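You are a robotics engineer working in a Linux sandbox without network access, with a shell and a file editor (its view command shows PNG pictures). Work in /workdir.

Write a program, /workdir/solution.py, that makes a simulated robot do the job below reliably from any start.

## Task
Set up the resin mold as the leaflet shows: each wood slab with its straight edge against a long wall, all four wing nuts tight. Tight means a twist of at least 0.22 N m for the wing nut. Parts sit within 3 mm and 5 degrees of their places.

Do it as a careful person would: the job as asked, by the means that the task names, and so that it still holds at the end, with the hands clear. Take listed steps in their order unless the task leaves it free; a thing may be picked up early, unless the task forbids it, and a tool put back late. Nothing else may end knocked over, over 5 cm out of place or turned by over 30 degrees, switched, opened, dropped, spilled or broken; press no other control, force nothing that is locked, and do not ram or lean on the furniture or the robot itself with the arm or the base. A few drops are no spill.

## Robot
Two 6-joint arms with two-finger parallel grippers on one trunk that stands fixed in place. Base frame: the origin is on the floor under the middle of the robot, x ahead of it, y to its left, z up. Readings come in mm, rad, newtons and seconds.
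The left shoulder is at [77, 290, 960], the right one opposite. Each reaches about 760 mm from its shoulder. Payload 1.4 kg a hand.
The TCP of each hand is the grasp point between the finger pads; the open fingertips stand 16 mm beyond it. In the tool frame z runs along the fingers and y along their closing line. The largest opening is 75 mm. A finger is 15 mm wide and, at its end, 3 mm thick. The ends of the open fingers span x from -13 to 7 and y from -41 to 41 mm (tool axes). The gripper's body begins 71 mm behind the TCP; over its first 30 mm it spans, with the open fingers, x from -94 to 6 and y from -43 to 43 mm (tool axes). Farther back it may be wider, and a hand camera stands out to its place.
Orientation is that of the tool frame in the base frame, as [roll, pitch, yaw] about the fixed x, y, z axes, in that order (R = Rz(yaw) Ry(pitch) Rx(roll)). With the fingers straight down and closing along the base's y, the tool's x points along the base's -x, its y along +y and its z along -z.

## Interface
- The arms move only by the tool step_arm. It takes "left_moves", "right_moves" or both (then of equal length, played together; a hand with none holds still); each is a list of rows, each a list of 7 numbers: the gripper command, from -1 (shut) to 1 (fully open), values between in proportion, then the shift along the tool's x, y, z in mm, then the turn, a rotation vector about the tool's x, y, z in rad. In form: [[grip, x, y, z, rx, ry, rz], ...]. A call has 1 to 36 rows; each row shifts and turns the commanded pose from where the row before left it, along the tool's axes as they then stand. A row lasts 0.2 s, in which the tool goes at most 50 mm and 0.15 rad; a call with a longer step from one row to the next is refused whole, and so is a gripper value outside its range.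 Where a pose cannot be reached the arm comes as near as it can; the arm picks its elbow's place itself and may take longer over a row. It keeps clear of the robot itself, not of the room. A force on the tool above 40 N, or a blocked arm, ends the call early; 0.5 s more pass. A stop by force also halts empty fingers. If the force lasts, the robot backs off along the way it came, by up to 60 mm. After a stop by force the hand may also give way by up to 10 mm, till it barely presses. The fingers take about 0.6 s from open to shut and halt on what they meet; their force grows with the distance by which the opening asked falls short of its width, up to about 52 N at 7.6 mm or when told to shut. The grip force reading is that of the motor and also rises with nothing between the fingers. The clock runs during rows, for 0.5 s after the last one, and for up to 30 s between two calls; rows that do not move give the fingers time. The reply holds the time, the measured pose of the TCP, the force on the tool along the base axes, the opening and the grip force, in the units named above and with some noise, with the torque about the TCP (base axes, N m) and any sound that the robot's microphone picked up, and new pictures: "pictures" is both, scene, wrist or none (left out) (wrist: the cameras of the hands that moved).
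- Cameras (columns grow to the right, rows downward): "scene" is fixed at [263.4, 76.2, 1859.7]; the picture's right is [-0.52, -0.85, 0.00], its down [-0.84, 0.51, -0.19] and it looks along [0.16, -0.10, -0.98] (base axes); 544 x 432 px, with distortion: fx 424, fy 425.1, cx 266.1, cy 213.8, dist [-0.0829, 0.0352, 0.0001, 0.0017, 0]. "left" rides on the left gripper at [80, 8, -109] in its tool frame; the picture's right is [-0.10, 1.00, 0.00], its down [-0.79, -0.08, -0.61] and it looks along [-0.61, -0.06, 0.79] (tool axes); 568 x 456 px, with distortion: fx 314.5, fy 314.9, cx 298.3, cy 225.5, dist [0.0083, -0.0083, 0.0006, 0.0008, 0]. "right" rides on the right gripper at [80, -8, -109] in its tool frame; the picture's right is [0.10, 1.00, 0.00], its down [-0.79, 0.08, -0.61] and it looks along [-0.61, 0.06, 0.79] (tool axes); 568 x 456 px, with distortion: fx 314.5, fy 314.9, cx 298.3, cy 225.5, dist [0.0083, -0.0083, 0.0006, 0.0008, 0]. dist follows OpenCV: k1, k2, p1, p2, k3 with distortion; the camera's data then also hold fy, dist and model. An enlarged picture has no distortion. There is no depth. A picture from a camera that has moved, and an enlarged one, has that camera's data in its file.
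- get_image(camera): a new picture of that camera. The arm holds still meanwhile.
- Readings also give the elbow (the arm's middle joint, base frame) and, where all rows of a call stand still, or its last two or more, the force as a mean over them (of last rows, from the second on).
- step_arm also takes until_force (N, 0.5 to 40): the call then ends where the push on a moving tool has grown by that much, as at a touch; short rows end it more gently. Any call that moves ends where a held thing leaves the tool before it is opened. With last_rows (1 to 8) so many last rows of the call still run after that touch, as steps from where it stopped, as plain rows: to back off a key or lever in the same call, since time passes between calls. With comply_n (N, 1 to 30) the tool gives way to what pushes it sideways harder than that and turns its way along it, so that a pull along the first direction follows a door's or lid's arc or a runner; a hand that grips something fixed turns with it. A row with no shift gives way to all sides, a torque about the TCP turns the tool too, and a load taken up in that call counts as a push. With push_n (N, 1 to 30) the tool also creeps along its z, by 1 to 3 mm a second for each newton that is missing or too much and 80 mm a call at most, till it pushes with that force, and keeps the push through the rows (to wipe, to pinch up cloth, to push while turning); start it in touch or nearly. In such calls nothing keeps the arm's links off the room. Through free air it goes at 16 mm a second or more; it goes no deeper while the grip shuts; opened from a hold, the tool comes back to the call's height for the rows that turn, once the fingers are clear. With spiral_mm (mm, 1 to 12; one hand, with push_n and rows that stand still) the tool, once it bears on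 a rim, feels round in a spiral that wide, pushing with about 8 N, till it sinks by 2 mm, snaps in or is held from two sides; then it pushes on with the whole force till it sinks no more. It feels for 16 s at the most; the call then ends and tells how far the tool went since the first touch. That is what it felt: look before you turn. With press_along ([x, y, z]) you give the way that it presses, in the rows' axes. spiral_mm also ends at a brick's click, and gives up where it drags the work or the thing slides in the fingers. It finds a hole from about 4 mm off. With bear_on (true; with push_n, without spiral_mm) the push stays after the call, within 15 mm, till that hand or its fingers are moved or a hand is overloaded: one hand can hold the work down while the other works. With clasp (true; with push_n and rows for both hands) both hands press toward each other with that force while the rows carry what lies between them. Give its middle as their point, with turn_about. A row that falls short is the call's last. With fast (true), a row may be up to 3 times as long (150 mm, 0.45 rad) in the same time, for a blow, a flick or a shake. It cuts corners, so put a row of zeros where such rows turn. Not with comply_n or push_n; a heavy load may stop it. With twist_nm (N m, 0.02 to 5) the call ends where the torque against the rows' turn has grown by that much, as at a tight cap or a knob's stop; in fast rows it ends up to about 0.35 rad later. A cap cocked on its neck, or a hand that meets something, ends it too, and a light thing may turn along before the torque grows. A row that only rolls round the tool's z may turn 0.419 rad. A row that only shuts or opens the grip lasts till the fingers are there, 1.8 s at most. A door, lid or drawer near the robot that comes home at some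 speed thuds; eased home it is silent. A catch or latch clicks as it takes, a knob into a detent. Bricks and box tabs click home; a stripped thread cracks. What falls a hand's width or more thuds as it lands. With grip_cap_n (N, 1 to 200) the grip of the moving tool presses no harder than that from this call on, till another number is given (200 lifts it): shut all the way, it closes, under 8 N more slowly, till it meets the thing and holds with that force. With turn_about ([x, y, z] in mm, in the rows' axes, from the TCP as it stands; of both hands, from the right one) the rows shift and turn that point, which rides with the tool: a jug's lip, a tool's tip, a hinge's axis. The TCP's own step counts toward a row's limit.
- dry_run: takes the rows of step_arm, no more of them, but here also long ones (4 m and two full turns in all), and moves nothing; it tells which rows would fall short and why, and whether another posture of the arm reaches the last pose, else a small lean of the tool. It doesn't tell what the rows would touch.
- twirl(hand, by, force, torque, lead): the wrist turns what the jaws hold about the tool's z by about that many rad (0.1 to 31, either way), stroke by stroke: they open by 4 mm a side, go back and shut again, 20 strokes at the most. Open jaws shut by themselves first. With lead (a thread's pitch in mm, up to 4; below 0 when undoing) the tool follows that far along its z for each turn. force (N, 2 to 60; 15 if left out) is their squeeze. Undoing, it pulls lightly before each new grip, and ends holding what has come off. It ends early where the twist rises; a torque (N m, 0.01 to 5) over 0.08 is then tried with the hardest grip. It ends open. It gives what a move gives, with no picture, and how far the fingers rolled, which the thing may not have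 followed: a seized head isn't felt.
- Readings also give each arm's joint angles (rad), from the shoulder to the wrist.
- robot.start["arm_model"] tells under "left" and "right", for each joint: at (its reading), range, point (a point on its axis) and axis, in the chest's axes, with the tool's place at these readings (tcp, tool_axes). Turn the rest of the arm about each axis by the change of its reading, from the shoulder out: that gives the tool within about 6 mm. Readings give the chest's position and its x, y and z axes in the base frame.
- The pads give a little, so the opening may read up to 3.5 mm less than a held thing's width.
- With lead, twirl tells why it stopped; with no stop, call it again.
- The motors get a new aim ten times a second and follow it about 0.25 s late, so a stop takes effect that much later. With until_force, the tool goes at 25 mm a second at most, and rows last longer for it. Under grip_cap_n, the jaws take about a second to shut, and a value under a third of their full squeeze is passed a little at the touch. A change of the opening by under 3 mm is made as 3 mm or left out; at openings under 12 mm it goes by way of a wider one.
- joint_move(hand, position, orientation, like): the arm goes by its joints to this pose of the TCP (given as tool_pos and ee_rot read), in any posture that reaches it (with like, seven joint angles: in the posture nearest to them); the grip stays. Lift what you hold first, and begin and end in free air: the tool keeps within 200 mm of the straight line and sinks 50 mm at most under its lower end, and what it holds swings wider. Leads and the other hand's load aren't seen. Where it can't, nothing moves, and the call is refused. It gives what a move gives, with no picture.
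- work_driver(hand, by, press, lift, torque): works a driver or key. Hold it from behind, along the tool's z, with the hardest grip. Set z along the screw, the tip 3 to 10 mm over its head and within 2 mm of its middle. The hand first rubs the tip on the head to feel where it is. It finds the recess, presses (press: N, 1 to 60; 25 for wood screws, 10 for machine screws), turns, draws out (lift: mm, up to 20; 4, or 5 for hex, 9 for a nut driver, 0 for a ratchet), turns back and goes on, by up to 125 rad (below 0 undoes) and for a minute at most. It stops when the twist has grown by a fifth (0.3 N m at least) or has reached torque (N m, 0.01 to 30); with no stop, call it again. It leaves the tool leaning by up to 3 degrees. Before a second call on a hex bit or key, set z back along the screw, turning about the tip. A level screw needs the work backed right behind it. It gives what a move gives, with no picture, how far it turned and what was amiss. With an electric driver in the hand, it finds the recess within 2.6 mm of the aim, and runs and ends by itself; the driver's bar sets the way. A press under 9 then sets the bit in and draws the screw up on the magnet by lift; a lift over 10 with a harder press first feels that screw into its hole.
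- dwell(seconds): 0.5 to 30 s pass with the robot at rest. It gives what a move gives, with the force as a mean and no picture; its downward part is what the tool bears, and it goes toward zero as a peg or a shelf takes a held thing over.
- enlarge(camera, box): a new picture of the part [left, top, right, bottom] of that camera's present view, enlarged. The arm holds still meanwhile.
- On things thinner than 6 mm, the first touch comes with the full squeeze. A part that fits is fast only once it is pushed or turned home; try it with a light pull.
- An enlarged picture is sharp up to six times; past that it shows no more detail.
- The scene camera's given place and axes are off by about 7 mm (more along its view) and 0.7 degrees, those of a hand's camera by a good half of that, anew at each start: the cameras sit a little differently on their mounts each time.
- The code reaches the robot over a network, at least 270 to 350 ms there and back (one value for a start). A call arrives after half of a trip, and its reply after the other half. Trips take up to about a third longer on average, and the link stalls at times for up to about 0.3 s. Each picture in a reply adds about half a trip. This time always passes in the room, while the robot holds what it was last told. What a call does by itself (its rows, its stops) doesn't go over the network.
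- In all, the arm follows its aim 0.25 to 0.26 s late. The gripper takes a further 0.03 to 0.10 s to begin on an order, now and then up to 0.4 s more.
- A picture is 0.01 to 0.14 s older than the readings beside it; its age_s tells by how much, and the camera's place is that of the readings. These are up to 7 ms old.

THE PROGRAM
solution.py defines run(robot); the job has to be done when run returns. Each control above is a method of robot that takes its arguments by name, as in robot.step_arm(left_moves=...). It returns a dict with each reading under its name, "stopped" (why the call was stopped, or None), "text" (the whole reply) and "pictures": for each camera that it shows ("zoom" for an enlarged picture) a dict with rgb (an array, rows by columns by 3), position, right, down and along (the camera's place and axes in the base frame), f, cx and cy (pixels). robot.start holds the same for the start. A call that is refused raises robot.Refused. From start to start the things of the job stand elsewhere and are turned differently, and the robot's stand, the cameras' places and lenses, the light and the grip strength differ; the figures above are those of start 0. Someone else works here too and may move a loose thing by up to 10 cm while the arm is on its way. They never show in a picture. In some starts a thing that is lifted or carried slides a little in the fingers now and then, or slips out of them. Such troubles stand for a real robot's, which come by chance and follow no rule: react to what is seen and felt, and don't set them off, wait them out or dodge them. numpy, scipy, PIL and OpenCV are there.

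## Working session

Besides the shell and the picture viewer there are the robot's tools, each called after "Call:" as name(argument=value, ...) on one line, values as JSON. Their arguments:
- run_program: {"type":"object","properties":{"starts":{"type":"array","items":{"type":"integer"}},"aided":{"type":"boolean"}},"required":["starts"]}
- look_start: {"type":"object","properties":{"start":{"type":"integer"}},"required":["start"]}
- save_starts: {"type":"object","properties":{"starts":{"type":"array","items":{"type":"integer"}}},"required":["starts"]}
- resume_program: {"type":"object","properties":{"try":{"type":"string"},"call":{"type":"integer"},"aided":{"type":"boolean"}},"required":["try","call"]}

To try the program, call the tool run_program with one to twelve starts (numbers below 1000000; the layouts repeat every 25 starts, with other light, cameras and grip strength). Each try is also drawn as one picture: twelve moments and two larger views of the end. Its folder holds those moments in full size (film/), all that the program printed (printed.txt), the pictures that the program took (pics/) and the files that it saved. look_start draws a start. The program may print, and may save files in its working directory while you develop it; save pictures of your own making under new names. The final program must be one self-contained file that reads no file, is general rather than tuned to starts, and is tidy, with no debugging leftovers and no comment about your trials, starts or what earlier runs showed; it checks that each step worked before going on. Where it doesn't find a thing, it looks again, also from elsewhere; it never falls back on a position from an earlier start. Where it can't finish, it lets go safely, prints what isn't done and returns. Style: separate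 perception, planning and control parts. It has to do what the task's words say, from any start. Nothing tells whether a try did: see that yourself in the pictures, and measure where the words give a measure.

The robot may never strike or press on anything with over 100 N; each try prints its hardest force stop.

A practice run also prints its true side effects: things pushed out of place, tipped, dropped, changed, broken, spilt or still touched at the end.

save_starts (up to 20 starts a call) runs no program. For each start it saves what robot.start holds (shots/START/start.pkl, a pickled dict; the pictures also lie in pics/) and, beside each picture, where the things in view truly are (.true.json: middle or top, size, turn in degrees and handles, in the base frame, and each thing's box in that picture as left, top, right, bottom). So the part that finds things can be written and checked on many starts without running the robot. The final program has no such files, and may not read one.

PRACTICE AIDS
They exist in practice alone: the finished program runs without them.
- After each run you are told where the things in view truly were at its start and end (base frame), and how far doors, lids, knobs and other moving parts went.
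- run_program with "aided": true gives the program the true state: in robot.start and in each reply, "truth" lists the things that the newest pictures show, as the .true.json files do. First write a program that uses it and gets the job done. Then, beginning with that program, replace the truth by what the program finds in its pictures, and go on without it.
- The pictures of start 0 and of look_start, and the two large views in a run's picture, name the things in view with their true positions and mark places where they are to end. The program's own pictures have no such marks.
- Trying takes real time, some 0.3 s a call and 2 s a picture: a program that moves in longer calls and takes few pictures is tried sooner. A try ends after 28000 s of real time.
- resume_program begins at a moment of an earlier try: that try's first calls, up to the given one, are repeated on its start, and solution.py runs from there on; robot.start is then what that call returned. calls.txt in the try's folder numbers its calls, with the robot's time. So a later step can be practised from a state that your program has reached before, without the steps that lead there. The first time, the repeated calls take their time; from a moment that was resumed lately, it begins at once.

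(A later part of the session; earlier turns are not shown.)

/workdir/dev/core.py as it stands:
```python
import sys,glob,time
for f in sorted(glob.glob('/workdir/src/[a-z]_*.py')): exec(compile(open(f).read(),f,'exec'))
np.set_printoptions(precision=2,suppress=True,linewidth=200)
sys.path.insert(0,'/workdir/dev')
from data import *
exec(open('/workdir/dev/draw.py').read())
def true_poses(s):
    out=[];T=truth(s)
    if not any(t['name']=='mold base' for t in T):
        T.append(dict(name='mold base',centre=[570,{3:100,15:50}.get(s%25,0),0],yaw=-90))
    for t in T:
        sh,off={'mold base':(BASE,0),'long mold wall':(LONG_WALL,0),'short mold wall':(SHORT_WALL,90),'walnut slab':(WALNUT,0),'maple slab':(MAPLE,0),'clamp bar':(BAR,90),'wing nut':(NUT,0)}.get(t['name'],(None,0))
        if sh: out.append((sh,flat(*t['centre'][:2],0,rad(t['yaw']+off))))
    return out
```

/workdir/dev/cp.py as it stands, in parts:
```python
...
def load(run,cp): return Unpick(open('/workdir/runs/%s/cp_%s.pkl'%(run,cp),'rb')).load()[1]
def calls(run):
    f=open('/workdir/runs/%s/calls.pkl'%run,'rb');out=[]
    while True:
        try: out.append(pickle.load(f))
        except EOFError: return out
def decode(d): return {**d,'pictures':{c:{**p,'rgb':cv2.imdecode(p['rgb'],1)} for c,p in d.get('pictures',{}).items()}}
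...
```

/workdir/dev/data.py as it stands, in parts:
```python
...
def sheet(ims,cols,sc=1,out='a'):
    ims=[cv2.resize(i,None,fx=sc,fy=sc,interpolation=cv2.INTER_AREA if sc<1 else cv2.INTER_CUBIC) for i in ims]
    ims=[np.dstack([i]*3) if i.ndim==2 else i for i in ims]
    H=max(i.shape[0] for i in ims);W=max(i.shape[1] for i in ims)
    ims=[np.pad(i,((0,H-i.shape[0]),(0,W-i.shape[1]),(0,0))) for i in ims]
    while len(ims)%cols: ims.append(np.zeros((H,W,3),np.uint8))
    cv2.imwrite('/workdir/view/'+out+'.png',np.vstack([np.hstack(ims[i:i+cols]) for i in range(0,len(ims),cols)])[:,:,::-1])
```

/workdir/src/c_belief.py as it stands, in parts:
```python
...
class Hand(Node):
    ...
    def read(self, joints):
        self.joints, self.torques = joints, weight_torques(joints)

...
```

Call:
run_program(starts=[0,3,5,13])

```text
start 0: the program ran to its end; ended at 602 s after 238 calls; force stops 0; side effects: none; picture: runs/024_start0/film.png
truly, at the start (base frame, mm): long mold wall middle [564.0, 175.0, 753.0], turned 1.0 degrees; short mold wall middle [365.0, 108.0, 753.0], turned 4.0 degrees; walnut slab middle [578.0, -194.0, 749.0], turned -5.0 degrees; clamp bar middle [507.0, 347.0, 749.0], turned 84.0 degrees; long mold wall middle [618.0, 266.0, 753.0], turned 1.0 degrees; short mold wall middle [414.0, -144.0, 753.0], turned -11.0 degrees; maple slab middle [502.0, -312.0, 749.0], turned -2.0 degrees; clamp bar middle [569.0, 426.0, 749.0], turned -103.0 degrees; wing nut middle [392.0, -433.0, 750.0], turned -129.0 degrees; wing nut middle [446.0, -442.0, 750.0], turned 84.0 degrees; wing nut middle [490.0, -385.0, 750.0], turned 96.0 degrees; wing nut middle [709.0, -273.0, 750.0], turned 104.0 degrees; mold base middle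 [570.0, 0.0, 772.0], turned -90.0 degrees
truly, at the end (base frame, mm): long mold wall middle [554.0, 198.0, 753.0], turned 1.0 degrees; short mold wall middle [420.0, 137.0, 753.0], turned 11.0 degrees; walnut slab middle [578.0, -194.0, 749.0], turned -5.0 degrees; clamp bar middle [465.0, 349.0, 749.0], turned 82.0 degrees; long mold wall middle [701.0, 284.0, 753.0], turned 1.0 degrees; short mold wall middle [442.0, -176.0, 746.0], turned -98.0 degrees; maple slab middle [502.0, -312.0, 749.0], turned -2.0 degrees; clamp bar middle [569.0, 426.0, 749.0], turned -103.0 degrees; wing nut middle [377.0, -451.0, 750.0], turned 174.0 degrees; wing nut middle [425.0, -446.0, 750.0], turned 78.0 degrees; wing nut middle [442.0, -427.0, 750.0], turned 69.0 degrees; wing nut middle [727.0, -277.0, 748.0], turned 91.0 degrees
drop short wall h 54 [ 435.8 -235.8] NOT FOUND
drop wing nut h 55 [ 688.  -283.4] found
drop wing nut h 62 [ 415.2 -372.6] found
drop short wall h 54 [411.8 190.9] found
mishap the long wall is not where it was
drop wing nut h 50 [ 445.2 -398.6] found
drop clamp bar h 101 [507. 349.] found
drop wing nut h 55 [ 468.7 -441.6] found
drop short wall h 63 [465.7 207.4] found
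drop wing nut h 67 [ 414.8 -469.1] found
drop long wall h 75 [524.7 243.5] found
mishap the wing nut is not where it was
drop clamp bar h 59 [462.3 343.2] found
drop short wall h 69 [428.4  75.8] found
drop wing nut h 50 [ 419.4 -459.5] found
mishap the wing nut is not where it was

start 3: the program ran to its end; ended at 652 s after 227 calls; force stops 0; side effects: none; picture: runs/024_start3/film.png
truly, at the start (base frame, mm): long mold wall middle [510.0, 288.0, 753.0], turned -3.0 degrees; short mold wall middle [390.0, 180.0, 753.0], turned 156.0 degrees; walnut slab middle [572.0, -106.0, 749.0], turned 1.0 degrees; clamp bar middle [495.0, 410.0, 749.0], turned -78.0 degrees; long mold wall middle [592.0, 339.0, 753.0], turned -178.0 degrees; short mold wall middle [393.0, -35.0, 753.0], turned 24.0 degrees; maple slab middle [478.0, -180.0, 749.0], turned 3.0 degrees; clamp bar middle [623.0, 556.0, 749.0], turned -70.0 degrees; wing nut middle [378.0, -272.0, 750.0], turned -79.0 degrees; wing nut middle [485.0, -332.0, 750.0], turned 52.0 degrees; wing nut middle [615.0, -331.0, 750.0], turned 86.0 degrees; wing nut middle [699.0, -241.0, 750.0], turned -97.0 degrees
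truly, at the end (base frame, mm): 
drop short wall h 56 [ 413.3 -118.2] found
drop wing nut h 48 [ 398.4 -323.7] found
drop wing nut h 46 [ 448.7 -295.9] NOT FOUND
drop short wall h 67 [ 395.9 -237.5] NOT FOUND
drop long wall h 67 [584.2 428.9] NOT FOUND
drop wing nut h 58 [ 414.8 -282.3] found
drop clamp bar h 89 [601.3 413.3] found
drop wing nut h 47 [ 519.5 -256.9] found
drop short wall h 82 [433.5  58.2] found
drop wing nut h 50 [ 557.3 -339.7] NOT FOUND
drop long wall h 48 [504.3 377.3] found
drop wing nut h 56 [ 445.9 -298.6] found
drop clamp bar h 71 [569.  580.4] found
drop short wall h 74 [410.  213.7] found
drop wing nut h 58 [ 509.8 -339.2] found
mishap the wing nut is not where it was

start 5: the program ran to its end; ended at 628 s after 206 calls; force stops 0; side effects: none; picture: runs/024_start5/film.png
truly, at the start (base frame, mm): long mold wall middle [527.0, 362.0, 753.0], turned 0.0 degrees; short mold wall middle [417.0, 248.0, 753.0], turned 12.0 degrees; walnut slab middle [510.0, -50.0, 749.0], turned 172.0 degrees; clamp bar middle [541.0, 466.0, 749.0], turned -92.0 degrees; long mold wall middle [513.0, 414.0, 753.0], turned 2.0 degrees; short mold wall middle [432.0, 81.0, 753.0], turned -4.0 degrees; maple slab middle [562.0, -184.0, 749.0], turned -3.0 degrees; clamp bar middle [518.0, 597.0, 749.0], turned 37.0 degrees; wing nut middle [393.0, -197.0, 750.0], turned 13.0 degrees; wing nut middle [546.0, -284.0, 750.0], turned -96.0 degrees; wing nut middle [463.0, -272.0, 750.0], turned 141.0 degrees; wing nut middle [600.0, -275.0, 750.0], turned -52.0 degrees; mold base middle [570.0, 150.0, 772.0], turned -90.0 degrees
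truly, at the end (base frame, mm): long mold wall middle [520.0, 384.0, 753.0], turned -5.0 degrees; short mold wall middle [441.0, 302.0, 746.0], turned 93.0 degrees; walnut slab middle [510.0, -50.0, 749.0], turned 172.0 degrees; clamp bar middle [492.0, 546.0, 752.0], turned -131.0 degrees; long mold wall middle [506.0, 417.0, 751.0], turned -3.0 degrees; short mold wall middle [420.0, 173.0, 753.0], turned 19.0 degrees; maple slab middle [562.0, -184.0, 749.0], turned -3.0 degrees; clamp bar middle [518.0, 596.0, 749.0], turned 38.0 degrees; wing nut middle [397.0, -202.0, 748.0], turned -22.0 degrees; wing nut middle [503.0, -285.0, 750.0], turned -113.0 degrees; wing nut middle [376.0, -192.0, 753.0], turned -153.0 degrees; wing nut middle [600.0, -275.0, 750.0], turned -52.0 degrees
drop short wall h 77 [422.7 370.2] NOT FOUND
drop wing nut h 65 [ 489.3 -290.7] found
drop wing nut h 88 [ 377.9 -332. ] found
drop short wall h 56 [439.1 198.4] found
drop long wall h 61 [502.  430.6] NOT FOUND
drop wing nut h 69 [ 402.8 -189.6] NOT FOUND
drop clamp bar h 80 [457.6 584.3] NOT FOUND
drop wing nut h 71 [ 421.4 -322.9] found
drop short wall h 52 [374.1  82.2] found
drop wing nut h 39 [ 363.4 -223.7] found
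drop long wall h 55 [508.1 435.3] found
drop wing nut h 41 [ 468.5 -296.4] found
drop short wall h 97 [434.6 214.4] found
drop wing nut h 58 [ 400.6 -174.8] found
mishap the wing nut is not where it was

start 13: the program ran to its end; ended at 581 s after 229 calls; force stops 0; side effects: none; picture: runs/024_start13/film.png
truly, at the start (base frame, mm): long mold wall middle [499.0, 396.0, 753.0], turned -5.0 degrees; short mold wall middle [372.0, 279.0, 753.0], turned 7.0 degrees; walnut slab middle [527.0, -14.0, 749.0], turned -1.0 degrees; clamp bar middle [407.0, 540.0, 749.0], turned 91.0 degrees; long mold wall middle [533.0, 470.0, 753.0], turned 3.0 degrees; short mold wall middle [382.0, 54.0, 753.0], turned 4.0 degrees; maple slab middle [544.0, -100.0, 749.0], turned 4.0 degrees; clamp bar middle [468.0, 600.0, 749.0], turned 78.0 degrees; wing nut middle [357.0, -194.0, 750.0], turned 20.0 degrees; wing nut middle [508.0, -202.0, 750.0], turned 116.0 degrees; wing nut middle [494.0, -291.0, 750.0], turned -34.0 degrees; wing nut middle [570.0, -256.0, 750.0], turned -116.0 degrees; mold base middle [520.0, 200.0, 772.0], turned -90.0 degrees; mold leaflet middle [755.0, 178.0, 873.0], turned -91.0 degrees
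truly, at the end (base frame, mm): long mold wall middle [433.0, 369.0, 753.0], turned 0.0 degrees; short mold wall middle [369.0, 162.0, 746.0], turned 120.0 degrees; walnut slab middle [527.0, -14.0, 749.0], turned -1.0 degrees; clamp bar middle [408.0, 554.0, 752.0], turned 88.0 degrees; long mold wall middle [487.0, 578.0, 751.0], turned -8.0 degrees; short mold wall middle [348.0, 67.0, 746.0], turned 63.0 degrees; maple slab middle [544.0, -100.0, 749.0], turned 4.0 degrees; clamp bar middle [469.0, 607.0, 749.0], turned 81.0 degrees; wing nut middle [379.0, -194.0, 748.0], turned -80.0 degrees; wing nut middle [477.0, -224.0, 750.0], turned 88.0 degrees; wing nut middle [555.0, -332.0, 748.0], turned -133.0 degrees; wing nut middle [570.0, -256.0, 750.0], turned -116.0 degrees
drop short wall h 72 [331.9  90.7] NOT FOUND
drop wing nut h 39 [ 464.  -230.3] found
drop wing nut h 54 [ 372.6 -283.9] found
drop short wall h 62 [369.4 201.5] found
drop long wall h 71 [441.1 610.8] NOT FOUND
drop wing nut h 46 [ 373.4 -123.7] found
mishap the clamp bar is not where it was
drop wing nut h 73 [358. -74.] found
drop short wall h 62 [327.4  91.1] NOT FOUND
drop wing nut h 67 [ 470.2 -249.8] NOT FOUND
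drop long wall h 61 [397.4 371.9] found
drop wing nut h 80 [ 346.3 -214.9] found
mishap the fingers did not get down
drop wing nut h 51 [ 381.5 -216.6] found
drop wing nut h 50 [ 350.3 -173.9] NOT FOUND
```

```bash
cd /workdir && ls runs/024_start13 runs/024_start13/pics | head -30; ls runs/024_start13/pics | tail -12; ls runs/024_start13/ov | tr '\n' ' '
```

```text
runs/024_start13:
calls.pkl
calls.txt
film
film.png
log.txt
ov
pics
printed.txt
solution.py

runs/024_start13/pics:
000_left.json
000_left.png
000_right.json
000_right.png
000_scene.json
000_scene.png
004_scene.json
004_scene.png
005_scene.json
005_scene.png
006_zoom.json
006_zoom.png
007_zoom.json
007_zoom.png
008_zoom.json
008_zoom.png
009_zoom.json
009_zoom.png
255_right.json
255_right.png
257_scene.json
257_scene.png
258_zoom.json
258_zoom.png
259_zoom.json
259_zoom.png
260_zoom.json
260_zoom.png
261_zoom.json
261_zoom.png
009.jpg 010.jpg 011.jpg 012.jpg 013.jpg 015.jpg 016.jpg 017.jpg 018.jpg 019.jpg 021.jpg 025.jpg 027.jpg 035.jpg 041.jpg 043.jpg 051.jpg 056.jpg 058.jpg 065.jpg 070.jpg 072.jpg 079.jpg 085.jpg 087.jpg 089.jpg 097.jpg 102.jpg 104.jpg 111.jpg 117.jpg 121.jpg 123.jpg 130.jpg 136.jpg 138.jpg 146.jpg 152.jpg 154.jpg 161.jpg 165.jpg 167.jpg 175.jpg 180.jpg 182.jpg 189.jpg 200.jpg 206.jpg 208.jpg 216.jpg 221.jpg 223.jpg 
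```

```bash
cd /workdir && python - <<'EOF'
import cv2,json,numpy as np,glob
def crop(run,xy,r=45,k=5):
    fs=sorted(glob.glob(f'runs/{run}/pics/*_zoom.json'))[-5:]
    best=None
    for f in fs:
        j=json.load(open(f));im=cv2.imread(f[:-4]+'png');P=np.array([*xy,745])-j['position'];p=np.array([P@j['right'],P@j['down']])/(P@j['along'])*j['f']+[j['cx'],j['cy']]
        m=min(p[0],p[1],im.shape[1]-p[0],im.shape[0]-p[1])
        if best is None or m>best[0]: best=(m,im,p)
    _,im,p=best
    return cv2.resize(cv2.getRectSubPix(im,(2*r,2*r),tuple(map(float,p))),(300,300),interpolation=cv2.INTER_CUBIC)
ims=[crop('024_start0',(727,-277),30),crop('024_start5',(397,-202),30),crop('024_start5',(376,-192),30),crop('024_start13',(379,-194),30),crop('024_start13',(555,-332),30),
crop('024_start0',(442,-176),90),crop('024_start5',(492,546),110),crop('024_start5',(506,417),130),crop('024_start13',(408,554),110),crop('024_start13',(487,578),130)]
cv2.imwrite('view/a.png',np.vstack([np.hstack(ims[:5]),np.hstack(ims[5:])]))
EOF
grep -n "not where" runs/024_start{0,3,5,13}/log.txt | head; grep -E "look" runs/024_start0/log.txt | tail -8
```

```text
198    look l 502 0.88 win 43 0.52
204    look l 463 0.96 
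206    look l 222 0.88 wal 71 0.62
214    look r 941 0.91 win 65 0.36
218    look r 309 0.94 
220    look r 364 0.78 win 84 0.52 win 72 0.64
228    look r 504 0.42 win 430 0.35
231    look r 499 0.44 win 426 0.35
```

View /workdir/view/a.png

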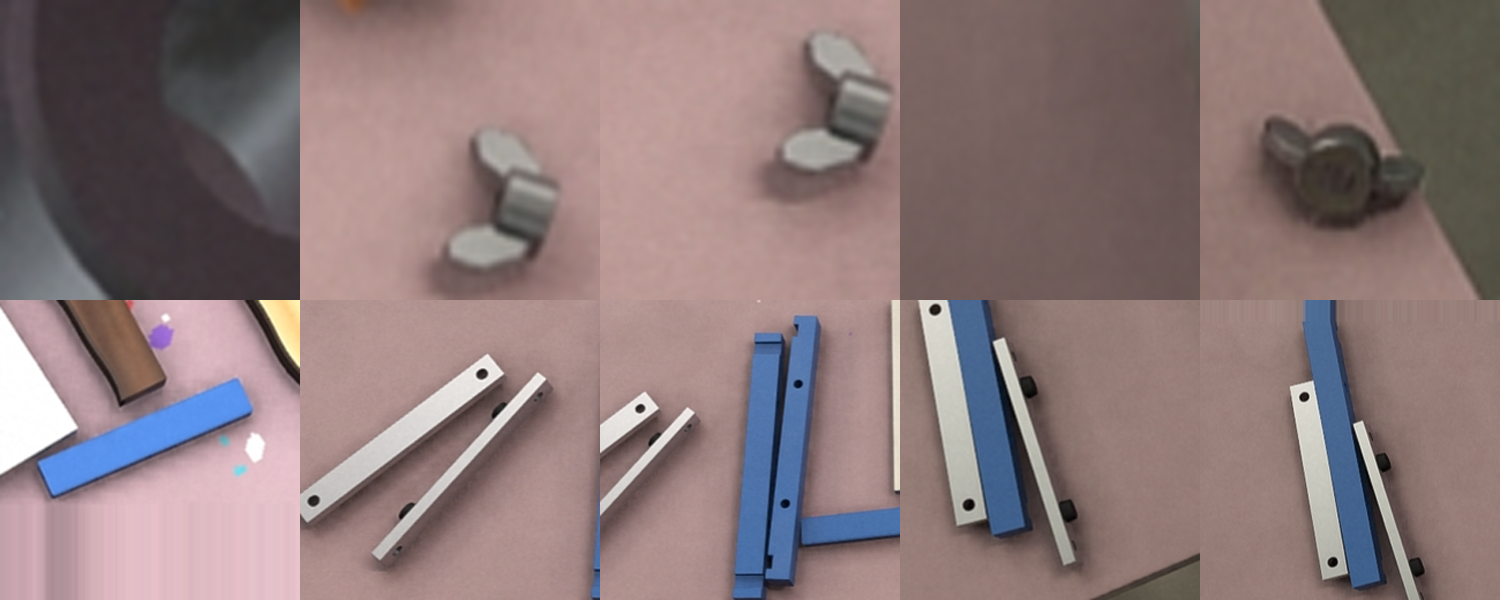

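```bash
cd /workdir && grep -h "  mounted" runs/02[0-3]*/log.txt | sed 's/\[/ /;s/\]/ /' | awk '{n=$3" "$4; seen=$(NF-1); sup=$NF; c[n]++; if(!(n in ms)||seen<ms[n])ms[n]=seen; h[n" "sup]++} END{for(k in c)print k,c[k],"min seen",ms[k]; for(k in h)print "   ",k,h[k]}' | sort; grep -h "  nudged" runs/023*/log.txt | cut -c1-80 | head -20; grep -h "nut seen" runs/023*/log.txt | awk '{print $NF}' | sort | uniq -c
```

```text
    clamp bar 1.0 14
    long wall 0.9 1
    long wall 1.0 15
    maple slab 1.0 7
    short wall 0.7 1
    short wall 0.9 3
    short wall 1.0 11
    walnut slab 0.4 1
    walnut slab 0.5 1
    walnut slab 0.9 1
    walnut slab 1.0 4
clamp bar 14 min seen 157.0
long wall 16 min seen 164.2
maple slab 7 min seen 146.9
short wall 15 min seen 81.5
walnut slab 7 min seen 158.2
151   nudged [ 0.3 -0.3  0.   0.   0.   0.2] 67.5 1.0
174   nudged [ 0.3 -0.1 -0.   0.  -0.  -0. ] 73.6 1.0
159   nudged [ 1.5 -0.2  0.   0.   0.  -0.1] 75.5 1.0
198   nudged [-1.  -0.4  0.   0.  -0.  -0. ] 85.0 1.0
130   nudged [ 0.8 -0.1 -0.   0.   0.   0.2] 83.5 1.0
151   nudged [ 0.7  0.  -0.   0.  -0.  -0.1] 74.9 1.0
142   nudged [ 1.8 -0.3 -0.   0.   0.  -0.1] 76.6 1.0
165   nudged [-0.6 -0.3  0.   0.  -0.  -0. ] 80.6 1.0
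154   nudged [ 1.9 -0.2 -0.   0.   0.  -0.1] 77.8 1.0
191   nudged [ 0.6 -0.3  0.   0.  -0.  -0. ] 92.3 1.0
155   nudged [ 1.9 -0.1 -0.   0.   0.  -0.1] 76.1 1.0
175   nudged [-1.1 -0.3  0.   0.  -0.  -0.1] 80.7 1.0
118   nudged [ 0.4 -0.4  0.   0.   0.   0.2] 67.0 1.0
141   nudged [ 0.3  0.3  0.   0.  -0.   0. ] 77.4 1.0
      1 0.7
     29 0.8
     61 0.9
      6 1.0
```

```bash
cd /workdir && grep "  mounted walnut" runs/02[0-3]*/log.txt | cut -c1-140; f=$(grep "  mounted walnut" runs/02[0-3]*/log.txt | awk '$NF<0.45' | head -1); echo $f; r=$(echo $f | cut -d/ -f2); n=$(echo $f | cut -d: -f2 | awk '{printf "%03d",$1}'); cp runs/$r/ov/$n.jpg view/a.jpg
```

```text
runs/023_start26/log.txt:145   mounted walnut slab [-1.4 -1.2  0.  -0.  -0.  -0.4] 164.4 1.0
runs/023_start33/log.txt:152   mounted walnut slab [ 2.  -2.4  0.   0.  -0.  -0.7] 225.8 1.0
runs/023_start37/log.txt:124   mounted walnut slab [-0.2 -2.  -0.   0.   0.   0. ] 158.2 0.9
runs/023_start39/log.txt:136   mounted walnut slab [ 1.8 -3.2 -0.   0.  -0.  -0.1] 223.3 1.0
runs/023_start41/log.txt:146   mounted walnut slab [ 1.2 -2.5 -0.   0.  -0.   0.8] 225.6 0.5
runs/023_start44/log.txt:149   mounted walnut slab [ 1.7 -1.4  0.  -0.  -0.  -0.6] 220.3 1.0
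runs/023_start46/log.txt:112   mounted walnut slab [ 0.4 -1.1  0.  -0.  -0.  -0.6] 200.4 0.4
runs/023_start46/log.txt:112 mounted walnut slab [ 0.4 -1.1 0. -0. -0. -0.6] 200.4 0.4
```

View /workdir/view/a.jpg

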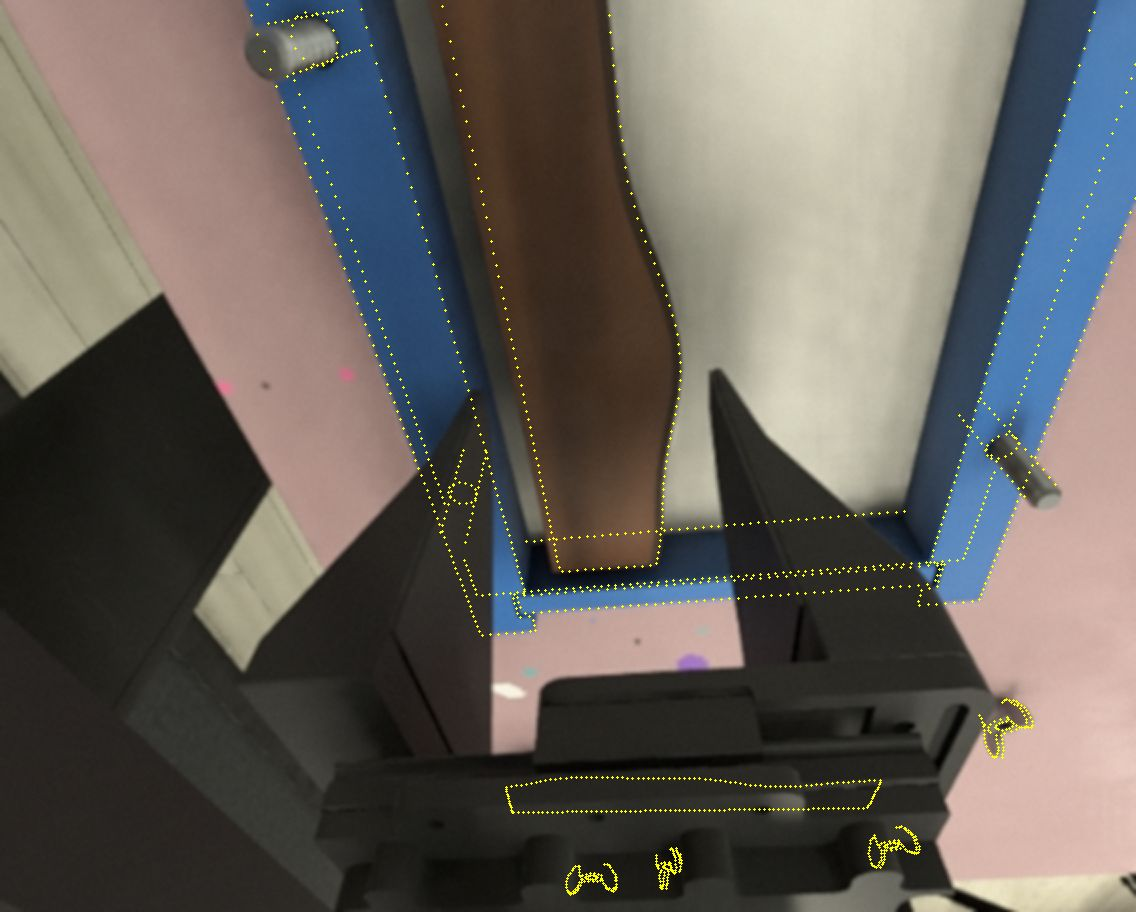

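```bash
cd /workdir && grep -E "survey|held|look.*(cla|win) [0-9]{3}" runs/024_start5/log.txt | cut -c1-110 | head -60; grep -E "survey|look.*(cla|win) [0-9]{3}" runs/024_start13/log.txt | cut -c1-110 | head -40
```

```text
  6 survey lost []
 25   held [ 0.1  0.  -0.1  0.  -0.3  0. ]
 31 survey lost ['short wall']
 33    look r 816 0.64 map 91 0.27 win 153 0.38 win 218 0.48
 37    look r 414 0.76 win 127 0.51
 37   held [-0.4  0.3 -0.7  0.1 -0.7 -0.2]
 43 survey lost ['short wall']
 51   held [-0.4 -0.1 -0.4 -0.  -0.2  0. ]
 57 survey lost ['short wall']
 63   held [-1.   0.   0.4  0.   0.7  0.1]
 69 survey lost ['short wall']
 76   held [ 0.9 -0.1 -1.1 -0.   0.3  0.1]
 82 survey lost ['long wall', 'short wall']
 89   held [-0.4 -0.  -0.3  0.   0.2  0.1]
 95 survey lost ['long wall', 'short wall', 'wing nut']
102   held [ 0.   0.   0.2 -0.   0.  -0.1]
108 survey lost ['long wall', 'short wall', 'clamp bar', 'wing nut']
114   held [-0.7 -0.1 -0.8 -0.  -0.   0. ]
120 survey lost ['long wall', 'short wall', 'clamp bar', 'wing nut']
126   held [ 0.5 -0.   1.   0.   1.1  0.1]
132 survey lost ['long wall', 'short wall', 'clamp bar']
139   held [ 0.4  0.   0.5  0.  -0.1  0.2]
145 survey lost ['long wall', 'short wall', 'clamp bar']
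152   held [ 0.8  0.  -1.2  0.1  0.6  0.4]
158 survey lost ['long wall', 'short wall', 'clamp bar']
160    look r 762 0.78 win 129 0.29
166   held [ 0.2  0.  -0.  -0.  -0.3  0.2]
172 survey lost ['long wall', 'short wall', 'clamp bar', 'wing nut']
178   held [ 0.   0.   0.   0.  -0.1  0.2]
184 survey lost ['long wall', 'short wall', 'clamp bar']
191   held [-0.1 -0.  -0.1  0.1 -0.   0.2]
197 survey lost ['long wall', 'short wall', 'clamp bar']
199    look l 836 0.63 win 401 0.24
  8 survey lost []
 33 survey lost ['short wall']
 49 survey lost ['short wall']
 64 survey lost ['short wall']
 78 survey lost ['short wall']
 87    look l 541 0.50 cla 159 0.17 cla 178 0.24
 89    look l 538 0.49 cla 159 0.15 cla 178 0.21
 95 survey lost ['long wall', 'short wall']
110 survey lost ['long wall', 'short wall']
111    look l 626 0.79 cla 197 0.66 cla 148 0.59
129 survey lost ['long wall', 'short wall']
144 survey lost ['long wall', 'short wall', 'short wall']
160 survey lost ['long wall', 'short wall', 'short wall', 'wing nut']
173 survey lost ['long wall', 'short wall', 'short wall', 'wing nut']
188 survey lost ['long wall', 'short wall', 'short wall', 'wing nut']
189    look l 561 0.71 cla 189 0.62 cla 187 0.51
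214 survey lost ['long wall', 'short wall', 'short wall', 'wing nut']
229 survey lost ['long wall', 'short wall', 'short wall', 'wing nut', 'wing nut']
```

```bash
cd /workdir && cat > /tmp/v.py <<'EOF'
exec(open('/workdir/dev/cp.py').read())
def pics(run,i): return [decode(calls_[run][i][2])['pictures'][c]['rgb'] for c in calls_[run][i][2]['pictures']]
calls_={r:calls(r) for r in ('024_start5','024_start13','024_start0')}
ims=[]
for r,i in (('024_start5',104),('024_start13',111),('024_start13',189),('024_start5',198),('024_start0',227),('024_start5',78)):
    for j in range(i,i-3,-1):
        p=pics(r,j)
        if p: ims.append(p[0]);break
sheet(ims,3,1,'a')
EOF
python /tmp/v.py
```

```text
(no output)
```

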